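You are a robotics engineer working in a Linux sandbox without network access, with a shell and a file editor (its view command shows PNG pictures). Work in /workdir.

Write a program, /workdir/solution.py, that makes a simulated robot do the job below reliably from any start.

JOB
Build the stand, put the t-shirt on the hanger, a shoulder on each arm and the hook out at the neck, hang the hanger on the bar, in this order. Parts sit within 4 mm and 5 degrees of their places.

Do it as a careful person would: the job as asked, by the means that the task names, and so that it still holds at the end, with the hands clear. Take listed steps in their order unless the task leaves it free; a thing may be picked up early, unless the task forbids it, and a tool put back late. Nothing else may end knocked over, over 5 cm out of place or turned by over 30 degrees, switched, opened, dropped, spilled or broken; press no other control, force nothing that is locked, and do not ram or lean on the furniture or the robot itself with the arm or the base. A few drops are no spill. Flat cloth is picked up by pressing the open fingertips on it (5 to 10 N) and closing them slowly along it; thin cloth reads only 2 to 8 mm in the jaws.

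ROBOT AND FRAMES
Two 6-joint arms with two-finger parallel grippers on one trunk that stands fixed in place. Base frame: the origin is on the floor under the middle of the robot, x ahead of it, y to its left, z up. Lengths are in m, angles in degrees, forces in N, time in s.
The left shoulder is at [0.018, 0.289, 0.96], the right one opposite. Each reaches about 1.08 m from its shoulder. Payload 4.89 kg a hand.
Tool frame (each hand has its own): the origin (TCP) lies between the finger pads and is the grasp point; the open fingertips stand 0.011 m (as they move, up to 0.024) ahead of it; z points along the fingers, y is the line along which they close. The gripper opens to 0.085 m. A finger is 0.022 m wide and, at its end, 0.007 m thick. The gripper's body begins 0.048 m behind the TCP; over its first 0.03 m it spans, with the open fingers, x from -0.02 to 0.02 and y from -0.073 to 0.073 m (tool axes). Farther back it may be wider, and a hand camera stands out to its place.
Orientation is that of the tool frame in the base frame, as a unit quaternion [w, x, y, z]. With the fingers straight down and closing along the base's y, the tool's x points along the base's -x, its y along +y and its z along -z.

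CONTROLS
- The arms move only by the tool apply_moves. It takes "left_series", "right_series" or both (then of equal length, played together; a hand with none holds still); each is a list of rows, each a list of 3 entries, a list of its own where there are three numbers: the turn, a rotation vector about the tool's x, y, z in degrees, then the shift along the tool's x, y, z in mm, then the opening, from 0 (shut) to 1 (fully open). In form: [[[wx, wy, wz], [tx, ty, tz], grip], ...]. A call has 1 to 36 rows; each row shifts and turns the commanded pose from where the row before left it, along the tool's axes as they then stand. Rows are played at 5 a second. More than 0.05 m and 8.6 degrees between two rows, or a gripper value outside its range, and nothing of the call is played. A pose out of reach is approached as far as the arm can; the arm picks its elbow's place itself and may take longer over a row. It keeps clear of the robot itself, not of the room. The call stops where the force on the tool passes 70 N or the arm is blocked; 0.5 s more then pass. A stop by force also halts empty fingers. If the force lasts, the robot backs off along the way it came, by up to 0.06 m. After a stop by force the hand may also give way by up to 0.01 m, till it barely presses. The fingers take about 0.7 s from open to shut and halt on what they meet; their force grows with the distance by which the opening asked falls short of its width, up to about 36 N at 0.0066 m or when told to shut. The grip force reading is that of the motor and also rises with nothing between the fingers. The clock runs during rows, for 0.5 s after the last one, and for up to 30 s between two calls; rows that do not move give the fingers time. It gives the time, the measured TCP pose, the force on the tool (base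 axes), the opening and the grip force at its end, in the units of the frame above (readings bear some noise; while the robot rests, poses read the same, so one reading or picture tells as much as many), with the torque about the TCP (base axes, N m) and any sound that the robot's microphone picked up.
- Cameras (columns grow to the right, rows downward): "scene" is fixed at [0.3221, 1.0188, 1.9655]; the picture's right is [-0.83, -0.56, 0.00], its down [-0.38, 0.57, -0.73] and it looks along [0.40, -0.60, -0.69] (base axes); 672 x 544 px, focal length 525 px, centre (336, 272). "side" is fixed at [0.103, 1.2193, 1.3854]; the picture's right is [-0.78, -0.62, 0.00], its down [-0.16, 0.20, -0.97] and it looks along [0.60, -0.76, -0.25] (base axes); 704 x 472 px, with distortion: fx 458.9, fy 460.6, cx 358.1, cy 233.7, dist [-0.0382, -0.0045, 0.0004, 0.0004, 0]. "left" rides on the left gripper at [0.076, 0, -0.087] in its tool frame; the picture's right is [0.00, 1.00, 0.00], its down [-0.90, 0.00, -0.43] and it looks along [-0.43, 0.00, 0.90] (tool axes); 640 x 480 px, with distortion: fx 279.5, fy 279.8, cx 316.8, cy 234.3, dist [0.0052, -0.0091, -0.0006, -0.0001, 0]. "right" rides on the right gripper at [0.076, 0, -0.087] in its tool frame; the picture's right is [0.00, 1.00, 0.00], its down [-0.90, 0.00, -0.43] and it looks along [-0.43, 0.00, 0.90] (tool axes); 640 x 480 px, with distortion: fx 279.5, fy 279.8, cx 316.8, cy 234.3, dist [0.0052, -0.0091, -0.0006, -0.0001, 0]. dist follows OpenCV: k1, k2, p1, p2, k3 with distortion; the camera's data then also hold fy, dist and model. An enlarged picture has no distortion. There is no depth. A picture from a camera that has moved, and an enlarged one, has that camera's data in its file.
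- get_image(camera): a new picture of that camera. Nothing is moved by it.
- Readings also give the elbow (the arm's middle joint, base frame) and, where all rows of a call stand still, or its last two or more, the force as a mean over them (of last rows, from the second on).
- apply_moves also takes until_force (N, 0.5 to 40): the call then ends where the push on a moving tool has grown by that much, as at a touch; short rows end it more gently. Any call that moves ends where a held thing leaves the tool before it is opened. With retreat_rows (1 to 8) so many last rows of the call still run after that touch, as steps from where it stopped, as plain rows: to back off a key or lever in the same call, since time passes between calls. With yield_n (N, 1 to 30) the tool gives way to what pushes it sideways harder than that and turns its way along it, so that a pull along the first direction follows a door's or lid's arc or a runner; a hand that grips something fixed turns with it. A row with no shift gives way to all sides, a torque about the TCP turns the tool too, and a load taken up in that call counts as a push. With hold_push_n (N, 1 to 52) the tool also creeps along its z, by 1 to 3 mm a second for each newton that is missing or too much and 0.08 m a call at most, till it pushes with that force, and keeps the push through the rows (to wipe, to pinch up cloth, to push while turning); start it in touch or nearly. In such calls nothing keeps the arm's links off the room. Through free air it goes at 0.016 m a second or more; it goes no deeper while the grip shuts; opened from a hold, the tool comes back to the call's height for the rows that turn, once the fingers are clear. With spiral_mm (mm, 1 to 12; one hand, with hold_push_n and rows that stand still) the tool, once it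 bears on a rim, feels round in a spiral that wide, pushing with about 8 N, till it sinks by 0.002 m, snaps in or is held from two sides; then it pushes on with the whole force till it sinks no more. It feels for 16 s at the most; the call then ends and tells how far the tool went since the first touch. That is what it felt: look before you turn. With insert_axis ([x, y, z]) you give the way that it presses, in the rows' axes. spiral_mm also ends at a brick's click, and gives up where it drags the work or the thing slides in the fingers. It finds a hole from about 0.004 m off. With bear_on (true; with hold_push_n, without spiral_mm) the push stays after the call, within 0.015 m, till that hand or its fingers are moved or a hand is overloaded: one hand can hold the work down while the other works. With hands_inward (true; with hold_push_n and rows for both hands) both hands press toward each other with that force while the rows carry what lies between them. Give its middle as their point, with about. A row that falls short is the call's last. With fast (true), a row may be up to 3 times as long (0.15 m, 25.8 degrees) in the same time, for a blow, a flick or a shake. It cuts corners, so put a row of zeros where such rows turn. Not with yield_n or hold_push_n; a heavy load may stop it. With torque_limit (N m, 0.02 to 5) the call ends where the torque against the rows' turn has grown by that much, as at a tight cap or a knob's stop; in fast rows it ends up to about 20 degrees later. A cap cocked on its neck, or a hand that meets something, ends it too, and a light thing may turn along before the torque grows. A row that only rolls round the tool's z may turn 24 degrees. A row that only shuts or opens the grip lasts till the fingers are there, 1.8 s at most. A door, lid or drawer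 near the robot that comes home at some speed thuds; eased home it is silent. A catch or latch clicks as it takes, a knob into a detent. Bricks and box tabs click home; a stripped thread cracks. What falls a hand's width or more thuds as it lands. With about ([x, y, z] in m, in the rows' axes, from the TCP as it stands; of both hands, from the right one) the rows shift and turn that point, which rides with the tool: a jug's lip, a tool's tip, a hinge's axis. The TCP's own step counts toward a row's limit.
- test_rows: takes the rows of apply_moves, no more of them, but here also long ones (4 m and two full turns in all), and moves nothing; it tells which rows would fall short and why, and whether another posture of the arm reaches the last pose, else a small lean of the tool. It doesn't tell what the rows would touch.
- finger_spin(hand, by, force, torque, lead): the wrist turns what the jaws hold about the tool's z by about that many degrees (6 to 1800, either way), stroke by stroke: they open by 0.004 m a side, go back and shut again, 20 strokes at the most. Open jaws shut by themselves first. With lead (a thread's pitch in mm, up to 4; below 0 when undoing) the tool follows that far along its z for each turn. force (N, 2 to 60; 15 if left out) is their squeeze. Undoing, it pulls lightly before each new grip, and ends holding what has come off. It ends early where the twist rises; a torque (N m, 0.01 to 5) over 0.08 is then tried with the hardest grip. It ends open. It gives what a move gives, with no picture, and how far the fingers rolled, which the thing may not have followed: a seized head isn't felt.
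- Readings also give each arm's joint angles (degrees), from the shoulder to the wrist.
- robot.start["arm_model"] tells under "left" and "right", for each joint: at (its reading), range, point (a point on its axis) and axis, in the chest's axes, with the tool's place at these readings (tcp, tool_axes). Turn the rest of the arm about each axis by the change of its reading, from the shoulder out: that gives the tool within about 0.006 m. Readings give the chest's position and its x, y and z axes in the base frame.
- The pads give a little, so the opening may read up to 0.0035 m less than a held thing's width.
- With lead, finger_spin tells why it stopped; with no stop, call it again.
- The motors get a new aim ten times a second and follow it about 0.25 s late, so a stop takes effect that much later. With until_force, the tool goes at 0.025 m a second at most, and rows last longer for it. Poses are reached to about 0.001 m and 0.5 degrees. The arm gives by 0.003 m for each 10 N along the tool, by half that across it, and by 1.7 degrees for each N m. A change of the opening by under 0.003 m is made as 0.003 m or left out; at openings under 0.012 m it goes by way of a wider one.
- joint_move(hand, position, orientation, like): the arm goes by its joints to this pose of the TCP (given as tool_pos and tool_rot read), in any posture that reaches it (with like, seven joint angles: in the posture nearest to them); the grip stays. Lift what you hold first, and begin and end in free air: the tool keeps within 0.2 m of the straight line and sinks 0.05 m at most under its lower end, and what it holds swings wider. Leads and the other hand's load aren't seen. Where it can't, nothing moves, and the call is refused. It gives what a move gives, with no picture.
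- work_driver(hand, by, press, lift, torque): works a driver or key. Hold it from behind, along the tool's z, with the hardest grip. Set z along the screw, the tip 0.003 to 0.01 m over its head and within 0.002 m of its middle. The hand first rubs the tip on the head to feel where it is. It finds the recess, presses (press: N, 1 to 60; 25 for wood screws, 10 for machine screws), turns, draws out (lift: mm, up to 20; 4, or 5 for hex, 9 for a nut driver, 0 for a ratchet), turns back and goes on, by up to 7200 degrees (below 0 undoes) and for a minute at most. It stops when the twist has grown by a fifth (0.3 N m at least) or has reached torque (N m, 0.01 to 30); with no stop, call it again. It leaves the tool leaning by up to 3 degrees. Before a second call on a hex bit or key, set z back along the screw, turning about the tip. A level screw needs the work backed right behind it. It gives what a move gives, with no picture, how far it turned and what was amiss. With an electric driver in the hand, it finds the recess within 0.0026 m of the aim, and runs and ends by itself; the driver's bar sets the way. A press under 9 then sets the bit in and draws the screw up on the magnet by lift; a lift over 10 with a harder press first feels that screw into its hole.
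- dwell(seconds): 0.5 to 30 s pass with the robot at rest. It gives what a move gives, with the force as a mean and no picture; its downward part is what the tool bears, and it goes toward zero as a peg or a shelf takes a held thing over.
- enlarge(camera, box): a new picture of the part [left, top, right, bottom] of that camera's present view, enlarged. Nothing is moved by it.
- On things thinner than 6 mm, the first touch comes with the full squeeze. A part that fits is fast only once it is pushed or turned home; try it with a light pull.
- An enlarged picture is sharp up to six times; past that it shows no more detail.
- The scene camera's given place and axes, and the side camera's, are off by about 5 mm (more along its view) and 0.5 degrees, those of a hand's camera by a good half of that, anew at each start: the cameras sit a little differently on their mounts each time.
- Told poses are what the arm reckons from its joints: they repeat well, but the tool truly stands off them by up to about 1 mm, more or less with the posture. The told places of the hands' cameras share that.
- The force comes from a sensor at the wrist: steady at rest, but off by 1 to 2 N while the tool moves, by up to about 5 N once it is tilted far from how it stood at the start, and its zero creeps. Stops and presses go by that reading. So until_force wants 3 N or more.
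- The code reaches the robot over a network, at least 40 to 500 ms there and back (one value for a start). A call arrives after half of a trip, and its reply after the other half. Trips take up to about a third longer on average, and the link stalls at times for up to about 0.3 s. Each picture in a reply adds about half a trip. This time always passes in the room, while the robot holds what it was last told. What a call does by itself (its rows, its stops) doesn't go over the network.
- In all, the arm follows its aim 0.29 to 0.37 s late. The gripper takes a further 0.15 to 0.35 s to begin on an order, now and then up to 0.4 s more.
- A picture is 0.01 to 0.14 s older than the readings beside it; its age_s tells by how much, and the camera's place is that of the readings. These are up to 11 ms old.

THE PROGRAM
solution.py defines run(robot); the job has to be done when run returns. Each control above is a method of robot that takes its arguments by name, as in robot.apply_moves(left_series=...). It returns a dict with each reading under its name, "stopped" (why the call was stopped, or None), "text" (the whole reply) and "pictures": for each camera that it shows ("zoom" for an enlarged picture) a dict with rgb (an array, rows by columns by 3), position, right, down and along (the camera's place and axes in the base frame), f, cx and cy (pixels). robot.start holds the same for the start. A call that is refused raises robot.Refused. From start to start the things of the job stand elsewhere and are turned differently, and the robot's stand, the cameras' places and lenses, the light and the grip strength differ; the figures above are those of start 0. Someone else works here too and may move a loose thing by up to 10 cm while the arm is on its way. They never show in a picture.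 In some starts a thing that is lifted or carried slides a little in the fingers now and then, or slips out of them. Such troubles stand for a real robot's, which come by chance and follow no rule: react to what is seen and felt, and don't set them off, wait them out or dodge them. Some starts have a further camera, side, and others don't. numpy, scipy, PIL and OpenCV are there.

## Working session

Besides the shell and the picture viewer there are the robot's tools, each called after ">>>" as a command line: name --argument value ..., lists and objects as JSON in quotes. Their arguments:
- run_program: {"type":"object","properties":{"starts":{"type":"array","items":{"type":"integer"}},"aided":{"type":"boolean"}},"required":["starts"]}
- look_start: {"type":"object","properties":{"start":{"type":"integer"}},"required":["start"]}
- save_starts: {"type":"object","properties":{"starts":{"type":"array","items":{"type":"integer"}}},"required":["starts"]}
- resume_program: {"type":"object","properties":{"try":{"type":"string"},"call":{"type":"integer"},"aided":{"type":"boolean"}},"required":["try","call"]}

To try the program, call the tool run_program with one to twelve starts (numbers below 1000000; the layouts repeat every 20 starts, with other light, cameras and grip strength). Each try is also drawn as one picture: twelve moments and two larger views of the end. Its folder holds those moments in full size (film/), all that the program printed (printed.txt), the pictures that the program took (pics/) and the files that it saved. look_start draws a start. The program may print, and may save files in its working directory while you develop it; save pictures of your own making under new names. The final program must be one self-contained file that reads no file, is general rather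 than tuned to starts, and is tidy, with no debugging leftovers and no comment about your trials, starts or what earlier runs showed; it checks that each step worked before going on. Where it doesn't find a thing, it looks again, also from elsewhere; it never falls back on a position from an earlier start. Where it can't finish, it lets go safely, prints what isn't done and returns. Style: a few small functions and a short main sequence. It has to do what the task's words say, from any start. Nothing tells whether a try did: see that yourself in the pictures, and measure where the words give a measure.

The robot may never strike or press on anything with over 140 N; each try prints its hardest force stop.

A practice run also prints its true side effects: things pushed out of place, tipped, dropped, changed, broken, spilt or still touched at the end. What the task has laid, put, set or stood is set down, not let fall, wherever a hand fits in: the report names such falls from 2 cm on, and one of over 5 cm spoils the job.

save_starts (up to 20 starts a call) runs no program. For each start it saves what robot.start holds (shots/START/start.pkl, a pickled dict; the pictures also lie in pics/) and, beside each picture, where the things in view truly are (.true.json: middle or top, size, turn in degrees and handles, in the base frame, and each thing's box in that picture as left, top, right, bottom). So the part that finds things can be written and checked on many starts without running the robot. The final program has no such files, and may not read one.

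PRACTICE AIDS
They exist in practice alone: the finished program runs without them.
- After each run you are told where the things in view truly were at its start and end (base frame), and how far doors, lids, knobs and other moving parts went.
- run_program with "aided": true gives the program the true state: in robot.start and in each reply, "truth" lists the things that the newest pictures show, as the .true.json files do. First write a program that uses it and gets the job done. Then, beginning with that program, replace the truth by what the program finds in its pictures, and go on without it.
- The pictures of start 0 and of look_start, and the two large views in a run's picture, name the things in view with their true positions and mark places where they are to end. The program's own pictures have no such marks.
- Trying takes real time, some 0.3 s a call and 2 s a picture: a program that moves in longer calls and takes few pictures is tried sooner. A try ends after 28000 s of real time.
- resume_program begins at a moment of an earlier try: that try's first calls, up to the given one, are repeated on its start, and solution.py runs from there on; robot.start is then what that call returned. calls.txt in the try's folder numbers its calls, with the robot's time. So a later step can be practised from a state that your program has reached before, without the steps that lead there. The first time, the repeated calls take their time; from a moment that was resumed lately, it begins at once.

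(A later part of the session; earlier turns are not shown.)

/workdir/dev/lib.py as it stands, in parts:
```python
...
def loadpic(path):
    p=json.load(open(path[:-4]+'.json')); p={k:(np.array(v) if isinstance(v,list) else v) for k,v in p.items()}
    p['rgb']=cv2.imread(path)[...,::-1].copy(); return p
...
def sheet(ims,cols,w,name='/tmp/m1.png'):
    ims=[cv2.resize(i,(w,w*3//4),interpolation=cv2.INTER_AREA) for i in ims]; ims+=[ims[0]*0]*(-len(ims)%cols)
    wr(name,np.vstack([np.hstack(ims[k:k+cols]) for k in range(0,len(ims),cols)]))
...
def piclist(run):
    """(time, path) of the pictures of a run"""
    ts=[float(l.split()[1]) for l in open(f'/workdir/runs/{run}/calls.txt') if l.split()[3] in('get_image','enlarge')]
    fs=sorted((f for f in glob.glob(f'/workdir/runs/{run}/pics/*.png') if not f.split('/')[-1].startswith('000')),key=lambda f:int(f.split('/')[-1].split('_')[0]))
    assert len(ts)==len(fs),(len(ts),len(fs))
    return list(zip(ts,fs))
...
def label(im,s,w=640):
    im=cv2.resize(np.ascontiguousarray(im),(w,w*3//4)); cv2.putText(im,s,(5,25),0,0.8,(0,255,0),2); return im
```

View /tmp/m1.png

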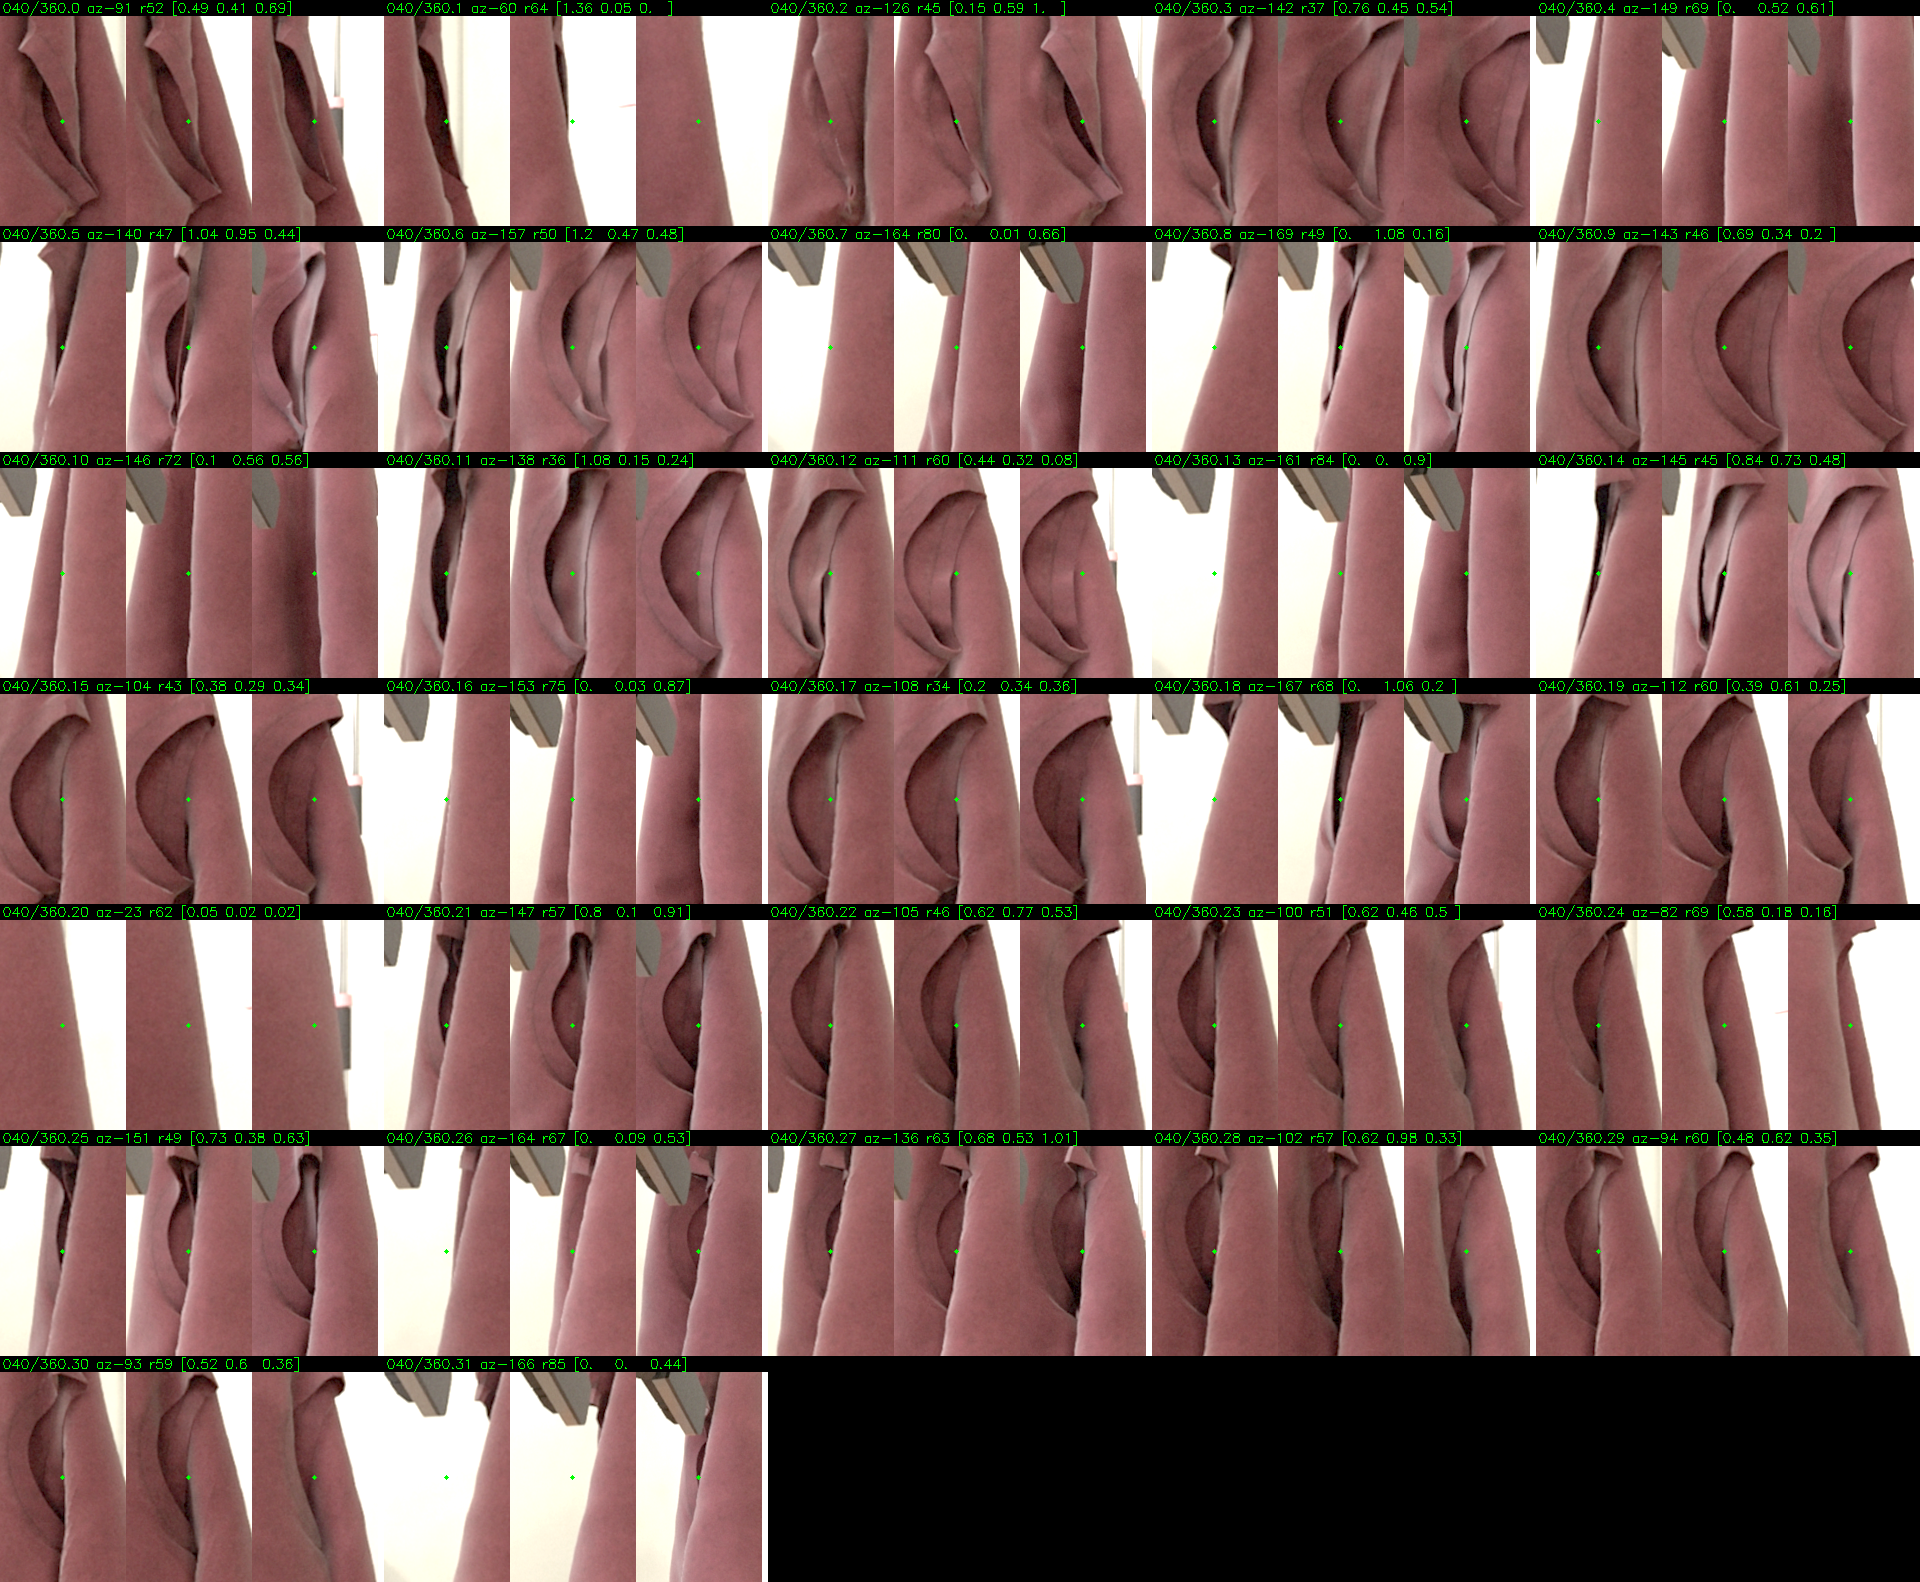

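View /tmp/m2.png

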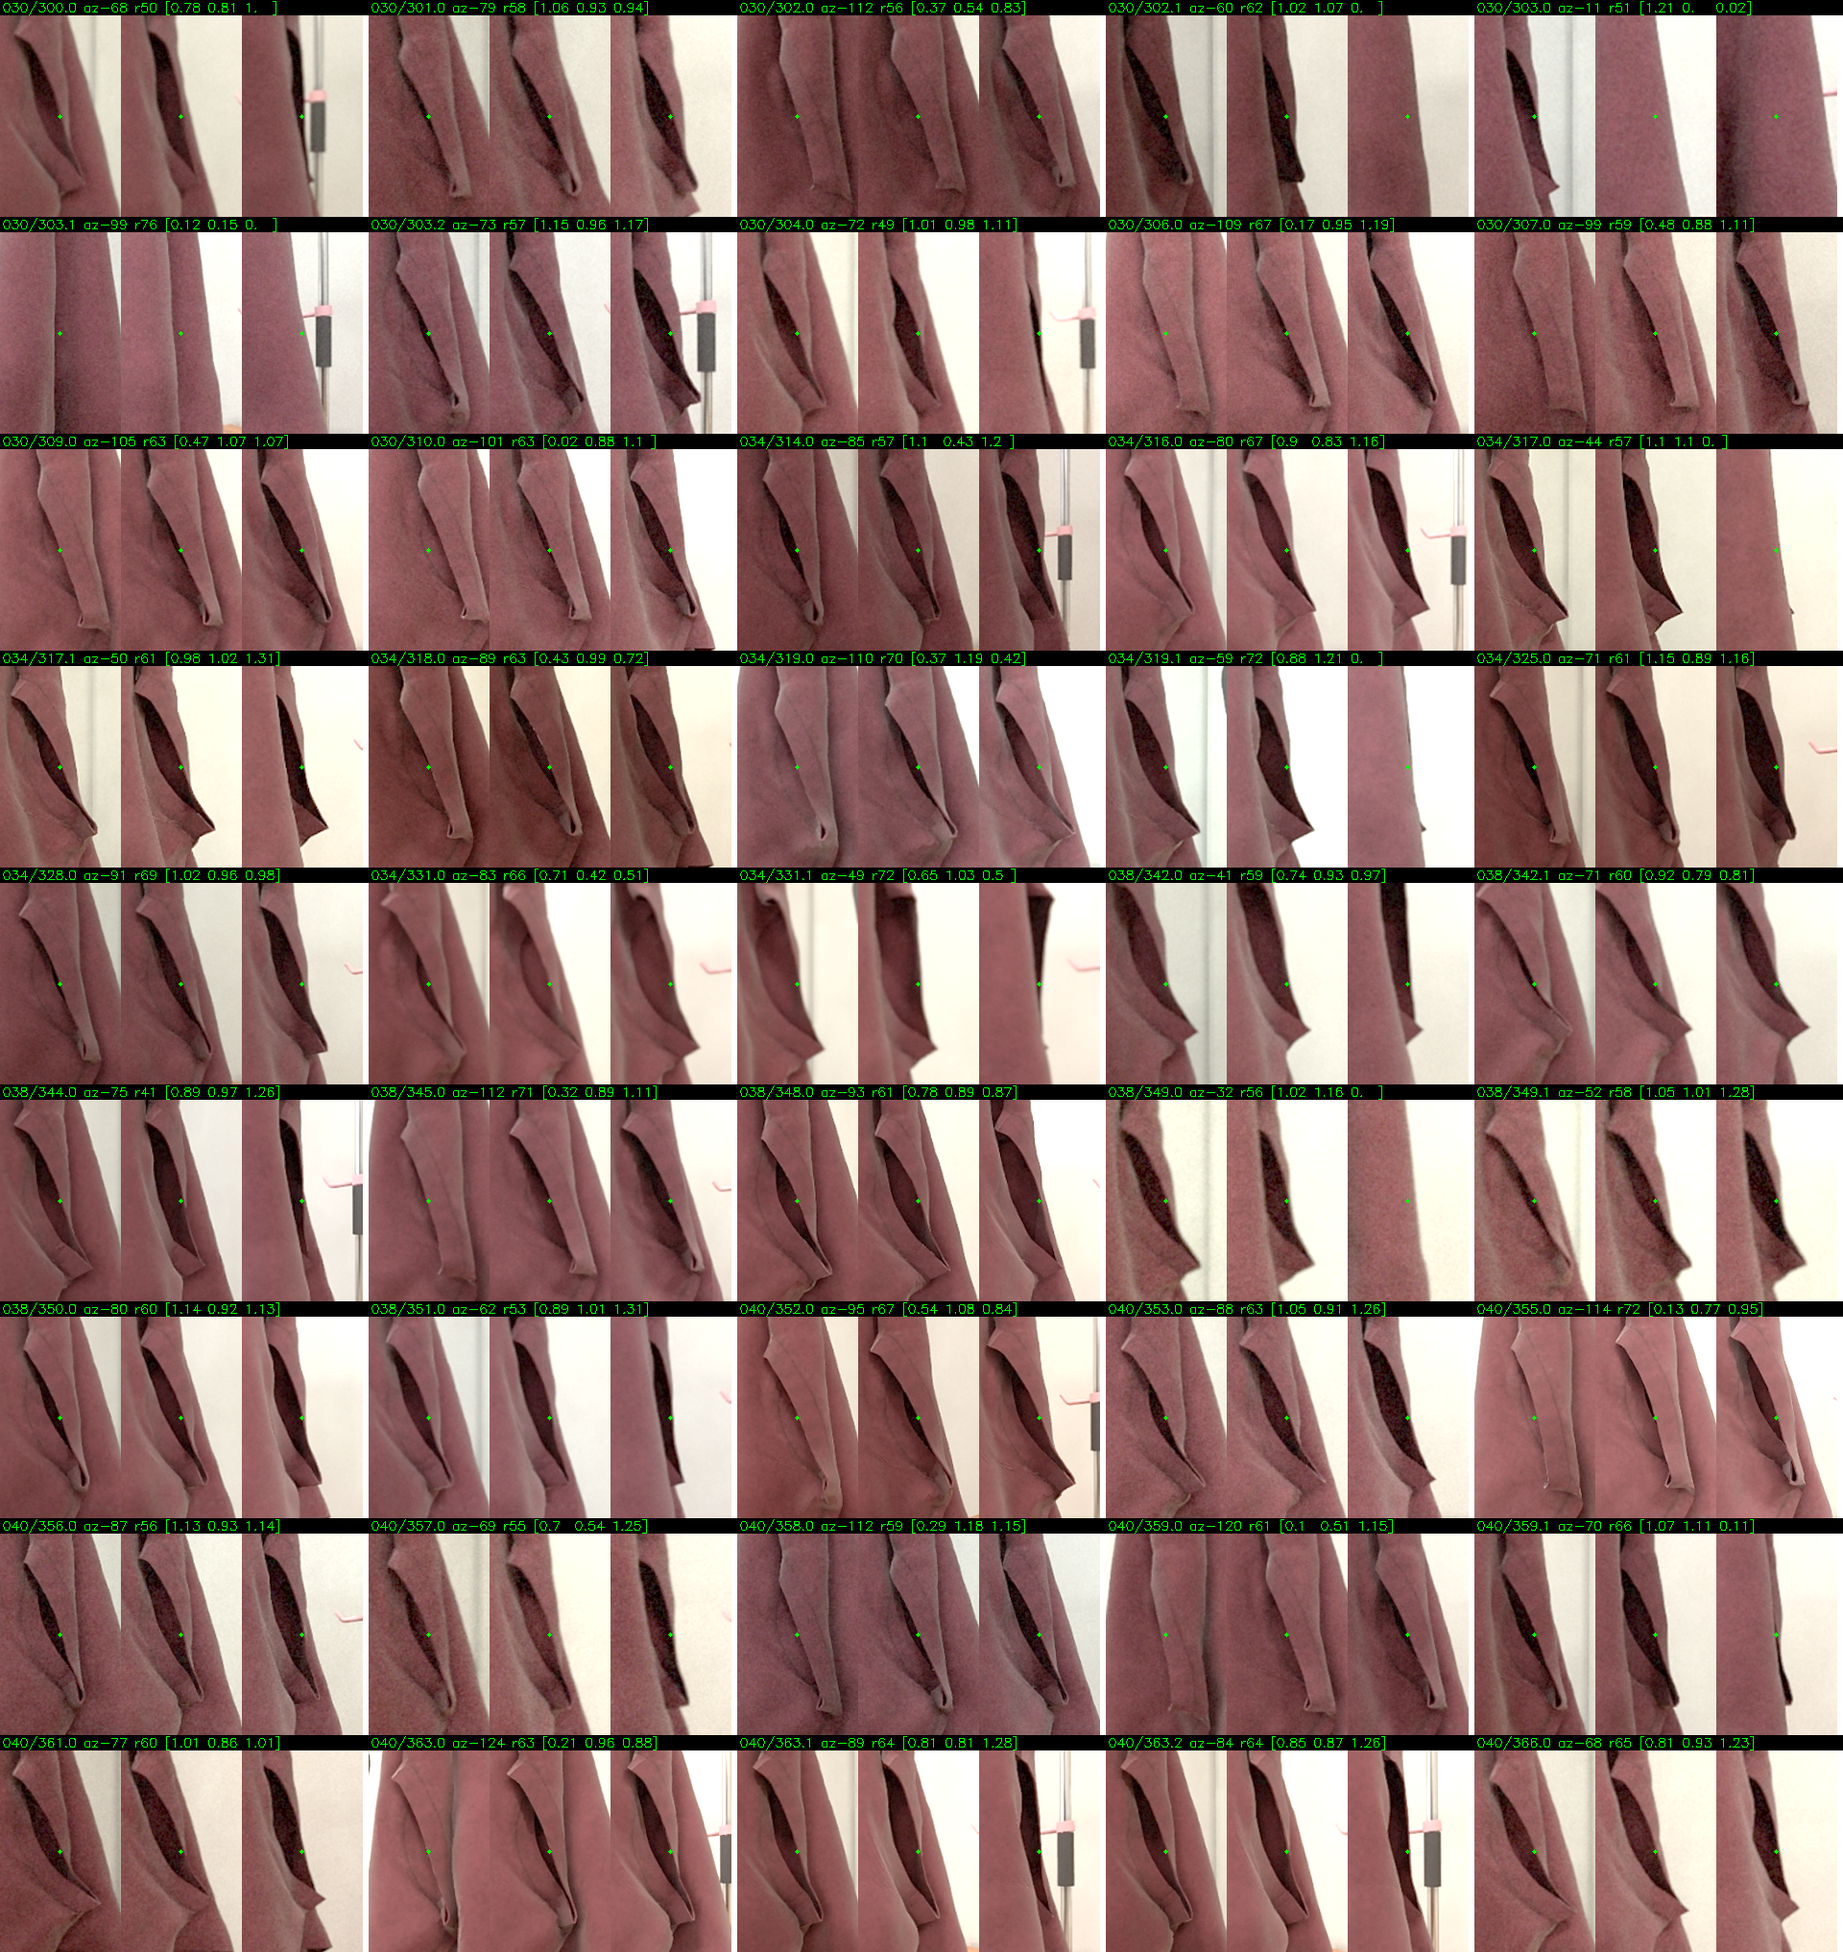

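```bash
cd /workdir; cat src/k_hanger.py; for s in 352 357 359 363 361; do echo == $s; sed -n '/build_stand/,$p' runs/040_start$s/log.txt | grep "rail off\|steer\|hook yaw\|hang_up" | cut -c10-90; done
```

```text
# ---------------------------------------------------------------- putting the shirt on the hanger

HOOK_BACK = np.array([-0.022, 0, 0.042])
FIRST_ARM = [rod(a, b, 0.0025) for line in (np.linspace([-0.168, 0, -0.1215], [-0.03, 0, -0.1215], 3),
                                            np.linspace([-0.17, 0, -0.087], [-0.048, 0, -0.037], 3)) for a, b in zip(line, line[1:])]
STRETCH_GIVE = 0.0006  # how far the two hands together give for each N between them
BARE_WIRE = 0.052  # how much of each arm shows in the neck of a shirt that sits evenly


def stem_grip(lean=0):
    """The pads are a little wider than the stem is long, so they sit on it askew."""
    along = turn(X, -lean) @ -Y
    return frame(0 * Z, turn(Y, -5)) @ aim(0.001 * Z - 0.006 * along, along, Z)


def fallen(hanger):
    return hanger.pose[2, 3] < HANGER_HEIGHT - 0.01


def stem_grips(rig, part):
    """(ease, pose, grip); the jaws may come down a little turned, and then turn the hanger to that pose."""
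    room = Room(rig, 'left', gap=0.03, without=[part, 'shirt'])
    for lean, twist in product(range(0, 41, 2), (5, 2, 8, -1, 11, -4, 14)):
        P = part.pose @ frame(0 * Z, turn(Y, twist))
        T = above_table(P @ stem_grip(lean))
        G = np.linalg.inv(P) @ T
        q = joints_for('left', shifted(rig.hanger_rest @ G if fallen(part) else T, 0.09 * Z))
        yield min(3.5 * room.ease(T, shifted(T, 0.09 * Z)), 0 if q is None else (q[2] - 12) / 12), P, G


def find_hanger(rig, attempt):
    """Looks at the hanger from close by. It lies on its rest or, if it has slipped from the hand, on the table."""
    known = next((part for part in rig.loose if part.kind == 'hanger'), None)
    if not known:
        raise Failed('the hanger is not in sight')
    spot = placed(known.pose, [0.03 * attempt, 0, -0.04])
    pic = look_at(rig, 'left', spot, 0.6, from_above('left', spot, 0.36))
    levels = [HANGER_HEIGHT] + [TABLE + 0.003] * (rig.hanger_rest is not None)
    guesses = [known] + [part for z in levels for part in hangers(TopView([pic], [*spot[:2], z], (0.3, 0.36), 0.003))]
    score, P = max((edge_fit(pic, guess.pose, SOLIDS['hanger'], [0.02 * X, 0.02 * Y], [6 * Z]) for guess in guesses), key=lambda fit: fit[0])
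    rig.loose[rig.loose.index(known)] = part = Part('hanger', P)
    if score < 0.3:
        raise Failed('the hanger is not where it was seen')
    return part


def fetch_hanger(rig, attempt):
    """Takes the hanger by its stem in the left hand. Only on its rest do the fingers reach far enough round the stem."""
    part = find_hanger(rig, attempt)
    ease, *plan = easiest(stem_grips(rig, part))
    if not ease:
        raise Failed('the hanger is out of reach')
    clean = pick(rig, 'left', part, *plan)
    if rig.hanger_rest is None:
        rig.hanger_rest = plan[0]
    if not clean or fallen(part):
        put_hanger_back(rig)
        raise Failed('the left hand has no firm hold of the hanger')


def put_hanger_back(rig):
    T = holding(rig, 'left', rig.hanger_rest)
    travel(rig, 'left', shifted(T, 0.07 * Z))
    rig.go('left', T, step=0.005, options=dict(until_force=12))
    let_go(rig, 'left', 0.06 * Z)
    rig.loose.append(Part('hanger', rig.hanger_rest))


def square_grip(rig):
    """Leans the hook and the first arm's tip on the table, which turns the hanger till it stands square to the fingers."""
    rig.held['left'] = Part('hanger', np.linalg.inv(stem_grip()))
    T = holding(rig, 'left', frame([bench(rig)[0, 3], 0.6, TABLE + 0.026], turn(Z, 135) @ turn(X, 90) @ turn(X + Z, 25)))
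    travel(rig, 'left', shifted(T, 0.08 * Z))
    rig.go('left', [T, T, shifted(T, 0.04 * Z)], step=0.01)


def measure_hanger(rig):
    """Finds, from the side, how far the hanger is tipped in the left hand."""
    H = held_pose(rig, 'left')
    x, y, z = H[:3, :3].T
    score, H = edge_fit(rig.picture('right'), H, FIRST_ARM, [0.002 * y], [12 * x, 16 * z])
    if score > 0.5:
        rig.held['left'] = Part('hanger', np.linalg.inv(rig.pose('left')) @ H)


def holding(rig, hand, H):
    return H @ np.linalg.inv(rig.held[hand].pose)


def tension(rig):
    """How hard the collar pulls at the hanger."""
    return np.linalg.norm(rig.force('left')[:2])


def lead(rig, stances, **how):
    """Moves the hanger and the right hand through pairs of poses, and goes on after a stop if its force has passed.

    Returns how many of the pairs were reached."""
    corners = np.array([(held_pose(rig, 'left'), rig.pose('right'))] + stances)[..., :3, 3].reshape(-1, 6)
    reached, pinched = 0, has_cloth(rig, 'right')
    for _ in range(3):
        hanger, right = zip(*stances[reached:])
        if not rig.move(left=[holding(rig, 'left', H) for H in hanger], right=list(right), **how):
            return len(stances)
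        if not holds(rig, 'left'):
            raise Failed('the hanger slipped')
        away = np.linalg.norm(corners - np.r_[held_pose(rig, 'left')[:3, 3], rig.pose('right')[:3, 3]], axis=1)
        reached = np.argmin(away[:-1] + away[1:] - np.linalg.norm(np.diff(corners, axis=0), axis=1))
        if tension(rig) > 25 or pinched != has_cloth(rig, 'right'):
            break
    return reached


def level_hanger(rig, x, y, z, yaw):
    """The hanger lying level with its first tip at a point of the bench, pointing along `yaw`."""
    return bench(rig) @ frame([x, y, z], turn(Z, yaw + 180) @ turn(X, 90)) @ frame([0.184, 0, 0.104])


def raised_hanger(rig):
    return level_hanger(rig, 0.1, 0.27, 0.075, 76)


def stance(H, x, z, above, yaw, lean=52):
    """The hanger's pose, and the right hand's over its point (x, z), at `yaw` to the way in which the first arm points."""
    return H, tool(placed(H, [x, above, z]), yaw_of(-H[:3, 0]) + yaw, lean)


def thread_way(rig, y=0.047, z=0.044):
    """The first arm enters the neck at (y, z) and goes on into the sleeve; the collar is drawn taut along the second."""
    T, H = collar_up(rig), raised_hanger(rig)
    return [(level_hanger(rig, -0.05, 0.12, 0.05, 60), T),
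            (level_hanger(rig, -0.05, y - 0.012, z, 33), T),
            (level_hanger(rig, 0.015, y, z, 36), T),
            (level_hanger(rig, 0.036, 0.066, z + 0.002, 43), shifted(T, (z - 0.038) * Z)),
            (level_hanger(rig, 0.055, 0.09, 0.046, 50), shifted(T, [0.012, 0, 0.012])),
            stance(level_hanger(rig, 0.07, 0.16, 0.042, 65), -0.03, -0.13, 0.04, 28),
            stance(level_hanger(rig, 0.068, 0.26, 0.042, 78), 0.06, -0.125, 0.036, 18),
            stance(H, 0.11, -0.118, 0.033, 15), stance(H, 0.16, -0.118, 0.033, 8), stance(H, 0.162, -0.16, 0.027, -15)]


def stretch(rig, attempt):
    """Carries the taut collar round the end of the second arm, on a circle about the stem so that no finger touches the wire."""
    H, radius = raised_hanger(rig), 0.265 - 0.003 * attempt - STRETCH_GIVE * tension(rig)
    first = yaw_of((np.linalg.inv(H) @ rig.pose('right'))[::2, 3])
    way = [stance(H, *(radius - 0.003 * max(angle + 21, 0)) * heading(angle)[:2], 0.014 + 0.004 * attempt, -87.6 - angle)
           for angle in np.linspace(min(first, -22), -11, 10)]
    return has_cloth(rig, 'right') and lead(rig, way, step=0.018, swing=7) >= len(way) - 1


def free_tip(rig, gap):
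    """The taut collar can drag the arm's tip along, which pries the left jaws wider than `gap`. Shakes it off."""
    for reach in (0.012, 0.02, 0.028):
        if rig.gap('left') > gap + 0.0012:
            rig.go('right', [shifted(rig.pose('right'), up * Z) for up in (-reach, reach, 0)], step=0.01, rest=1)


def thread(rig):
    """Gets both of the hanger's arms in through the neck; if they don't go in, draws it out again."""
    travel(rig, 'left', holding(rig, 'left', thread_way(rig)[0][0]))
    for way in (thread_way(rig), thread_way(rig, 0.051, 0.052), thread_way(rig, 0.043, 0.034)):
        measure_hanger(rig)
        gap, reached = rig.gap('left'), lead(rig, way, step=0.02)
        if reached == len(way) and tension(rig) > 7 and any(stretch(rig, attempt) for attempt in range(4)):
            return free_tip(rig, gap)
        lead(rig, way[reached::-1], step=0.03)
        if not has_cloth(rig, 'right'):
            break
    raise Failed('the hanger does not go into the shirt')


def lift_shirt(rig):
    """Lifts the hanger with the collar held beside its stem, and dips the first arm so that the sleeve slides out along it."""
    H = raised_hanger(rig)
    beside = np.linalg.inv(H) @ stance(H, 0.06, -0.025, 0.028, -10, 63)[1]
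    lifts = (H[:3, 3] + [-0.03, -0.07, 0.16], 75, 33), ([0.49, 0, 1.1], 85, 60), ([0.48, 0.02, 1.26], 88, 60), ([0.48, 0.03, 1.26], 88, 8)
    poses = [H] + [frame(p, turn(Z, yaw + 180) @ turn(X, 90) @ turn(Z, dip)) for p, yaw, dip in lifts]
    stances = [stance(H, 0.17, -0.03, 0.02, -75), stance(H, 0.14, -0.03, 0.03, -70)] + [(P, P @ beside) for P in poses]
    for way, step in ((stances[:2], 0.014), (stances[2:3], 0.02), (stances[3:-1], 0.045), (stances[-1:], 0.045)):
        if rest := way[lead(rig, way, step=step):]:
            rig.jaws('right', 0.2, 1)
            if lead(rig, rest, step=step) < len(rest):
                raise Failed('the shirt is caught')
    rig.jaws('right', 0.2, 1)
    rig.go('right', rig.pose('right') @ frame(-0.08 * Z), step=0.03)


def pass_hanger(rig):
    """Passes the dressed hanger to the right hand, which takes the hook's back between its flat pads."""
    way = [held_pose(rig, 'left'), frame([0.52, 0.04, 1.3], turn(Z, -40) @ turn(X, 58)), frame([bench(rig)[0, 3], 0, 1.3], turn(Z, 20) @ turn(X, 50))]
    along = turn(Y, 20) @ X
    T = way[-1] @ aim(HOOK_BACK - 0.013 * along - 0.003 * Z, along, -Z)
    rig.move(step=0.048, swing=8.5, left=[holding(rig, 'left', H) for H in way],
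             right=[tool([0.46, -0.22, 1.36], 70, 60), tool([0.48, -0.25, 1.33], 35, 65), shifted(T @ frame(-0.07 * Z), [0, -0.03, 0.02])])
    retry(rig, lambda rig, attempt: take_over(rig, 'right', T @ frame((0, 0.012, -0.012)[attempt] * Y)), 3)
    back_off(rig, 'left', 0.1)


def measure_hook(rig):
    """Finds how the hanger has slid and turned in the right hand."""
    P = held_pose(rig, 'right') @ frame(HOOK_BACK)
    x, y, z = P[:3, :3].T
    hook = [(a - HOOK_BACK, b - HOOK_BACK, r) for a, b, r in SOLIDS['hanger'][-9:]]
    score, P = edge_fit(zoom_on(rig, 'left', placed(P, 0.02 * X), 0.14), P, hook, [0.005 * x, 0.006 * z], [12 * y, 15 * z])
    if score > 0.3:
        rig.held['right'] = Part('hanger', np.linalg.inv(rig.pose('right')) @ P @ frame(-HOOK_BACK))


def neck_offset(pic, H):
    """How far toward the second arm the neck sits, judged by the bare stretch of the first."""
    down, along = np.mgrid[-10:10, -88:89] / 500
    wire = np.interp(abs(along), *np.transpose(HANGER_ARM[:4])) - 0.04 * abs(along)
    covered = ndimage.binary_opening(cloth_on(pic, placed(H, np.stack([along, 0 * along, wire - down], -1)))[0], np.ones((7, 3)))
    if not (covered[:, :10].any() and covered[:, -10:].any()):
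        raise Failed('the shirt does not sit on both arms of the hanger')
    return BARE_WIRE + along[0, covered[11] & (along[0] <= 0)].max(initial=-BARE_WIRE)


def sleeve_edge(pic, H):
    """How far out the cloth reaches just under the first arm."""
    z, x = np.mgrid[-82:-68, -120:-40] / 500
    return x[0, np.argmax(np.r_[cloth_on(pic, placed(H, np.stack([x, 0 * x, z], -1)))[0].mean(0)[:-1], 1] > 0.6)]


def centre_shirt(rig):
    """Holds the hanger upright and draws the near sleeve out till the neck sits evenly round the hook."""
    H = frame([bench(rig)[0, 3], -0.17, 1.45], turn(Z, -5))
    view = sighting(H[:3, 3] - 0.06 * Z, 0.33, -65, 86, 0, 25)
    rig.move(right=holding(rig, 'right', H), left=view, step=0.048, swing=8.5, rest=2, grips={'left': 1})
    for pulls in range(5):
        measure_hook(rig)
        H, pic = held_pose(rig, 'right'), rig.picture('left')
        off = neck_offset(pic, H)
        if off < 0.018 or pulls == 4:
            break
        T = H @ tool([sleeve_edge(pic, H) + 0.02, 0, -0.152], -38, 88)
        rig.go('left', [shifted(T @ frame(-0.13 * Z), 0.06 * Y), T @ frame(-0.09 * Z), T], step=0.04)
        rig.jaws('left', 0, 1)
        way = [H @ tool([-0.21 - out, 0, z], -38, 88) for out, z in ((0, -0.15), (off, -0.12))]
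        rig.go('left', way, step=0.005, options=dict(until_force=7))
        rig.jaws('left', 1, 1)
        rig.go('left', [shifted(rig.pose('left') @ frame(-0.06 * Z), 0.06 * Y), view], step=0.048)


def insert_hanger(rig, attempt):
    for look in range(3):
        if all(part.kind != 'hanger' for part in rig.loose):
            survey(rig, 2 - look)
    retry(rig, open_neck, 3)
    try:
        retry(rig, fetch_hanger, 4)
        square_grip(rig)
        thread(rig)
    except Failed:
        if holds(rig, 'left'):
            put_hanger_back(rig)
        let_go(rig, 'right', [0, -0.08, 0.1])
        raise


def dress_hanger(rig):
    retry(rig, insert_hanger, 3)
    lift_shirt(rig)
    pass_hanger(rig)
    centre_shirt(rig)


# ---------------------------------------------------------------- hanging it up

def hanging_way(P):
    """The hanger's poses as its hook goes over a point of the bar."""
    return [P @ frame(0 * Z, turn(Y, -tilt)) @ frame(-np.array([x, 0, z])) for x, z, tilt in
            ((0.3, 0, 0), (0.06, 0.02, 10), (0.016, 0.023, 10), (0.005, 0.038, 10), (0.004, 0.052, 6), (-0.001, 0.0625, 0))]


def hang_up(rig):
    """Hooks the hanger over the bar, which the left hand steadies till the shirt hangs still."""
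    B = retry(rig, lambda rig, attempt: hold_upright(rig, *measure_rail(rig)), 2)
    room = Room(rig, 'right', gap=0.03, load=NOTHING, without=['bar'])
    spots = (B @ frame(-off * Y, turn(Z, yaw)) for off in np.arange(0, 0.11, 0.02) for yaw in (5, 15, 25))
    way = hanging_way(choose(spots, lambda P: room.ease(*(holding(rig, 'right', H) for H in hanging_way(P))), 'the bar is out of reach'))
    for poses, step in ((way[:2], 0.025), (way[2:], 0.008)):
        if rig.go('right', [holding(rig, 'right', H) for H in poses], step=step, swing=3, rest=2) or not holds(rig, 'right'):
            raise Failed('the hanger did not get to the bar')
    back_off(rig, 'right', 0.12)
    shirt = placed(way[-1], lattice((4, 0, 4), (0.05, 0, 0.05))[:, 0] - 0.32 * Z)
    rig.fixed['shirt'] = np.insert(shirt.reshape(-1, 3), 3, 0.05, axis=1)
    park(rig, 'right')
    back_off(rig, 'left')
    if cloth_on(rig.picture('scene'), shirt[:, -2:])[0].mean() < 0.3:
        raise Failed('the shirt is not seen under the bar')


# ---------------------------------------------------------------- the job

def lay_hanger_down(rig, hand):
    """Brings the hanger's lower wire to the table, with the hook as low as the hand can go."""
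    room = Room(rig, hand, load=NOTHING, without=['shirt'])
    spots = (bench(rig) @ frame([0.04, 0, 0.012], turn(Z, yaw) @ turn(X, tilt)) @ frame(0.12 * Z) for tilt, yaw in product((75, 55, 40, 20), (80, 60)))
    T = choose((holding(rig, hand, H) for H in spots), room.ease, 'no room to lay the hanger down')
    travel(rig, hand, shifted(T, [-0.06, 0, 0.4]))
    rig.go(hand, T, step=0.02)


def empty_hands(rig):
    """Lowers whatever the hands hold to the table and lets go of it."""
    for hand in sorted(HANDS, key=lambda hand: holds(rig, hand)):
        if holds(rig, hand):
            (lay_hanger_down if rig.held[hand].kind == 'hanger' else set_down)(rig, hand)
        back_off(rig, hand)
        park(rig, hand)


def run(robot):
    rig = Rig(robot)
    to_do = {'build the stand': build_stand, 'put the shirt on the hanger': dress_hanger, 'hang the hanger on the bar': hang_up,
             'set the loaded stand true': true_up}
    try:
        for name, step in list(to_do.items()):
            step(rig)
            del to_do[name]
        print('the job is done')
    except Failed as trouble:
        print(f'{trouble}; not done: {", ".join(to_do)}')
        with suppress(Failed):
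            empty_hands(rig)
== 352
 t=1136.1] rail off 0.0 yaw -0.2  #137:53
 t=1146.3] steer gaps 0.0155 0.0047 neckR [None] tcp [-34,-2,49] FL [1.3  1.81 0.
 t=1166.1] hang_up gaps 0.0352 0.0248 neckR [None] 
 t=1169.5]   hook yaw -87.3 want -86.3 unseen #138:71
 t=1175.1]   hook yaw 92.9 want 93.7 unseen #139:58
 t=1187.6] rail off 2.2 yaw 0.0  #140:50
== 357
 t=1112.8] rail off 0.4 yaw -0.3  #137:50
 t=1122.9] steer gaps 0.0157 0.0048 neckR [None] tcp [-33,-0,47] FL [-2.   -0.35 
 t=1141.8] hang_up gaps 0.0352 0.0248 neckR [None] 
 t=1146.3]   hook yaw -92.4 want -91.4 unseen #138:65
 t=1152.5]   hook yaw 87.8 want 88.6 unseen #139:66
 t=1165.3] rail off 2.4 yaw -0.5  #140:49
== 359
 t=1306.9] rail off 3.6 yaw -0.6  #144:53
 t=1319.0] steer gaps 0.0155 0.0048 neckR [None] tcp [-34,0,47] FL [1.47 1.83 2.2
 t=1337.7] hang_up gaps 0.0353 0.0248 neckR [None] 
 t=1341.1]   hook yaw -93.5 want -91.4 unseen #145:64
 t=1347.2]   hook yaw 87.7 want 88.6 unseen #146:68
 t=1360.1] rail off -3.1 yaw -0.2  #147:50
== 363
 t=1141.8] rail off 0.4 yaw -0.6  #144:52
 t=1151.8] steer gaps 0.0156 0.0048 neckR [None] tcp [-33,-1,51] FL [ 1.91 -0.51 
 t=1172.0] hang_up gaps 0.0351 0.0249 neckR [None] 
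 t=1176.0]   hook yaw -80.1 want -79.5 unseen #145:67
 t=1182.9]   hook yaw 100.4 want 100.5 unseen #146:63
 t=1190.0] rail off -2.3 yaw -0.6  #147:50
== 361
 t=1055.5] rail off 3.1 yaw -0.4  #140:52
 t=1064.7] steer gaps 0.0157 0.0048 neckR [None] tcp [-31,0,48] FL [-3.77 -5.16  
 t=1081.4] hang_up gaps 0.0353 0.0249 neckR [None] 
 t=1083.9]   hook yaw -90.1 want -90.3 unseen #141:63
 t=1090.1]   hook yaw 90.0 want 89.7 unseen #142:67
 t=1094.9] rail off 20.0 yaw 0.2  #143:49
 t=1108.0] steer gaps 0.0157 0.0851 neckR [None] 
 t=1111.6]   hook yaw -89.5 want -90.3 unseen #144:61
 t=1116.1]   hook yaw 90.2 want 89.7 unseen #145:67
 t=1121.1] rail off 10.7 yaw 0.1  #146:49
 t=1133.6] steer gaps 0.0157 0.0851 neckR [None] 
 t=1137.3]   hook yaw -89.3 want -90.3 unseen #147:61
 t=1141.8]   hook yaw 89.4 want 89.7 unseen #148:62
 t=1147.0] rail off -0.9 yaw 0.1  #149:47
```

```bash
cd /workdir; for f in runs/03[0458]_start*/log.txt runs/040_start*/log.txt; do n=$(grep -c "rail off" $f); [ $n -gt 0 ] && echo "$(dirname $f | cut -c6-): $(grep "rail off\|\] build_stand\|hang_up\|steer gaps 0.015" $f | sed 's/^\[[^ ]* t=\([0-9]*\)[^]]*] rail off \([-0-9.]*\) yaw [-0-9.]* *\(true \[[-0-9.]*\)*.*/\1:\2 \3/; s/.*build_stand.*/B/; s/.*hang_up.*/H/; s/.*steer.*/S/; s/true \[/t/' | tr '\n' ' ')"; done; cat dev/upright.py | head -30; ls runs/040_start352 | grep -v "fit\|json" | tr '\n' ' '
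```

```text
030_start300: 970:-23.7 t-23.6 986:-1.4 t-1.6 B 1154:-1.3 t-1.6 1178:2.0 t0.4 H 
030_start301: 929:2.7 t1.8 943:2.5 t1.7 958:1.8 t1.7 973:2.4 t1.7 B 1133:2.2 t1.7 1157:11.6 t11.8 1172:19.3 t18.8 1188:23.6 t21.8 1204:-2.4 t-3.2 H 
030_start302: 956:-32.3 t-28.6 973:-6.4 t-2.6 988:-6.7 t-2.6 1004:-6.1 t-2.6 B 1200:-7.2 t-2.6 1225:23.2 t27.4 1242:-5.2 t-0.6 1257:-5.2 t-1.6 1273:-5.6 t-1.6 H 
030_start303: 934:-25.5 t-24.1 950:-1.9 t-1.0 B 1143:-2.2 t-1.0 1166:-30.7 t-29.7 1183:-5.2 t-4.2 1197:-30.2 t-29.5 1214:-30.3 t-29.7 H 
030_start304: 864:-21.4 t-22.0 880:-23.7 t-23.0 895:-27.1 t-27.0 910:-28.7 t-29.0 B 1089:-28.9 t-29.0 1112:-27.9 t-29.0 1128:-28.9 t-30.0 1143:-30.2 t-30.0 1158:-30.1 t-30.0 H 
030_start305: 1021:-18.6 t-18.5 1037:-7.1 t-5.4 1053:-2.0 t-1.3 B 
030_start306: 1015:-20.2 t-19.3 1034:-6.7 t-6.4 1051:-1.9 t-1.3 B 1210:-1.5 t-1.3 1237:-4.0 t-3.3 1256:1.9 t1.7 H 
030_start307: 926:-23.7 t-22.5 943:-1.3 t-0.5 B 1104:-1.4 t-0.5 1127:-26.3 t-25.5 1143:-2.9 t-1.5 H 
030_start309: 966:-25.4 t-26.0 982:-3.4 t-3.9 B 1141:-3.0 t-3.9 1164:-30.9 t-31.9 1180:-31.7 t-31.9 1196:-32.1 t-32.9 1212:-2.5 t-2.9 H 
030_start310: 847:0.4 t2.9 B 1003:0.2 t2.9 1026:7.3 t11.8 1041:11.6 t15.8 1056:19.5 t22.9 1071:23.8 t26.9 H 
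034_start314: 1041:-20.4  S 1085:-2.5  1100:-2.7  B 1276:-3.0  S H 1321:-21.0  S 1349:-14.7  S 1376:0.6  
034_start316: 837:-18.4  S 868:1.0  B 1029:0.8  S H 1072:1.8  
034_start317: 869:-25.0  S 930:2.0  949:1.8  B 1118:2.6  S H 1183:29.9  S 1246:25.2  S 1286:1.4  
034_start318: 844:-23.9  S 872:-1.8  B 1018:-1.3  S H 1083:1.1  1101:1.8  
034_start319: 1010:-21.7  S 1057:-0.3  1083:0.0  1103:-0.6  B 1283:-0.3  S H 1334:0.6  
034_start325: 930:-16.9  S 962:2.4  B 1097:3.1  S H 1140:18.0  S 1198:-26.0  S 1230:2.6  
034_start328: 969:-20.5  S 1019:1.8  1034:2.3  B 1202:2.1  S H 1258:6.0  S 1303:7.5  S 1341:0.5  
034_start331: 892:-13.6  S 920:-2.5  B 
038_start342: 906:-20.2  S 936:-0.8  B 1099:-0.8  S H 1145:-1.8  
038_start344: 976:-20.2  S 1025:-2.0  1045:-1.6  B 1219:-2.2  S H 1271:-2.4  
038_start345: 1028:-18.0  S 1062:0.5  B 1241:0.5  S H 1292:-13.1  S 1343:-13.7  S 1377:2.7  
038_start348: 912:2.2  927:2.1  B 1082:2.0  S H 1158:-18.6  S 1199:4.1  S 1258:-19.8  S 1316:-11.9  S 1349:-10.4  S 1401:-1.0  1418:-0.5  
038_start349: 888:-29.3  S 940:-0.7  954:-0.4  B 1128:-0.2  S H 1171:-0.5  
038_start350: 831:-15.8  S 858:-0.3  B 1009:0.6  S H 1069:5.4  S 1109:5.5  S 1135:0.6  
038_start351: 970:-22.0  S 1022:-0.8  1039:-0.2  B 1201:-0.2  S H 1265:2.1  1289:2.9  
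040_start352: 928:-18.7  S 956:0.4  B 1136:0.0  S H 1187:2.2  
040_start353: 1028:-16.1  S 1061:0.4  B 1254:0.4  S H 1307:-1.1  
040_start355: 972:-18.3  S 1001:0.5  B 1169:-0.2  S H 1221:-13.6  S 1257:-4.1  S 1284:1.8  
040_start356: 879:-22.0  S 925:0.2  945:0.1  B 1104:0.5  S 
040_start357: 881:-23.0  S 936:0.8  956:0.2  B 1112:0.4  S H 1165:2.4  
040_start358: 914:-20.4  S 953:-0.0  B 1116:0.8  S 
040_start359: 1121:-18.2  S 1155:2.7  B 1306:3.6  S H 1360:-3.1  
040_start360: 847:-0.6  862:-0.2  B 
040_start361: 841:-14.4  S 882:2.9  891:3.3  B 1055:3.1  S H 1094:20.0  S 1121:10.7  S 1147:-0.9  
040_start363: 899:-23.0  S 938:1.0  B 1141:0.4  S H 1190:-2.3  
040_start366: 908:-18.7  S 948:-0.0  B 1119:-0.4  S H 1165:-1.5  
exec(open('/workdir/dev/lib.py').read())
def load(path):
    p=json.load(open(path+'.json')); trth=p.pop('truth'); p={k:(np.array(v) if isinstance(v,list) else v) for k,v in p.items()}
    p['rgb']=cv2.imread(path+'.png')[...,::-1].copy(); p['truth']=trth
    p['neck']=np.array([t['neck'] for t in trth if t['name']=='t-shirt'][0]); return p
def upright(p,M,size=(0.16,0.24),px=0.0005,gamma=0.5):
    """vertical plane through M facing the camera"""
    d=unit((M-p['position'])*[1,1,0]); r=np.cross(d,Z)
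    i,j=np.mgrid[:int(size[1]/px),:int(size[0]/px)]
    P=M+((j*px-size[0]/2)[...,None])*r+((size[1]/2-i*px)[...,None])*Z
    uv=project(p,P).astype(np.float32)
    im=(255*(cv2.remap(p['rgb'],uv[...,0],uv[...,1],cv2.INTER_CUBIC)/255.)**gamma).astype(np.uint8).copy()
    el=np.degrees(np.arcsin(unit(M-p['position'])[2]))
    cv2.putText(im,f'az {yaw_of(d):.0f} el {el:.0f}',(5,20),0,0.6,(255,255,0),1)
    cv2.circle(im,(im.shape[1]//2,im.shape[0]//2),3,(0,255,0),1)
    return im
0964_build_stand_scene.png 0964_true_up_scene.png 0969_heap0.png 0969_heap1.png 0994_neck.png 0995_neck.png 0996_neck.png 1002_pinch_collar_right.png 1015_lay_down_right.png 1062_stretch_far.png 1062_stretch_right.png 1072_thread_far.png 1084_lift_shirt_far.png 1105_z.png 1119_z.png 1132_centre_shirt_far.png 1132_z.png 1166_hang_up_scene.png 1195_true_up_scene.png calls.txt film film.png log.txt miss182.png miss273.png pics printed.txt solution.py 
```

```bash
cd /workdir; python3 - <<'E'
exec(open('dev/lib.py').read())
ims=[]
for s in (356,358,352,353,355,357):
    f=[f for t,f in piclist(f'040_start{s}') if 'scene' in f]
    f=f[-1] if s in(356,358) else f[-3]
    p=loadpic(f); r,g,b=np.moveaxis(cv2.GaussianBlur(p['rgb'].astype(np.float32),(0,0),1),-1,0)
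    m=(r>1.35*g)&(b>0.88*g-3); im=p['rgb'].copy(); im[m&~ndimage.binary_erosion(m)]=(0,255,0)
    ims.append(label(im,str(s)))
sheet(ims,3,640)
E
```

```text
(no output)
```

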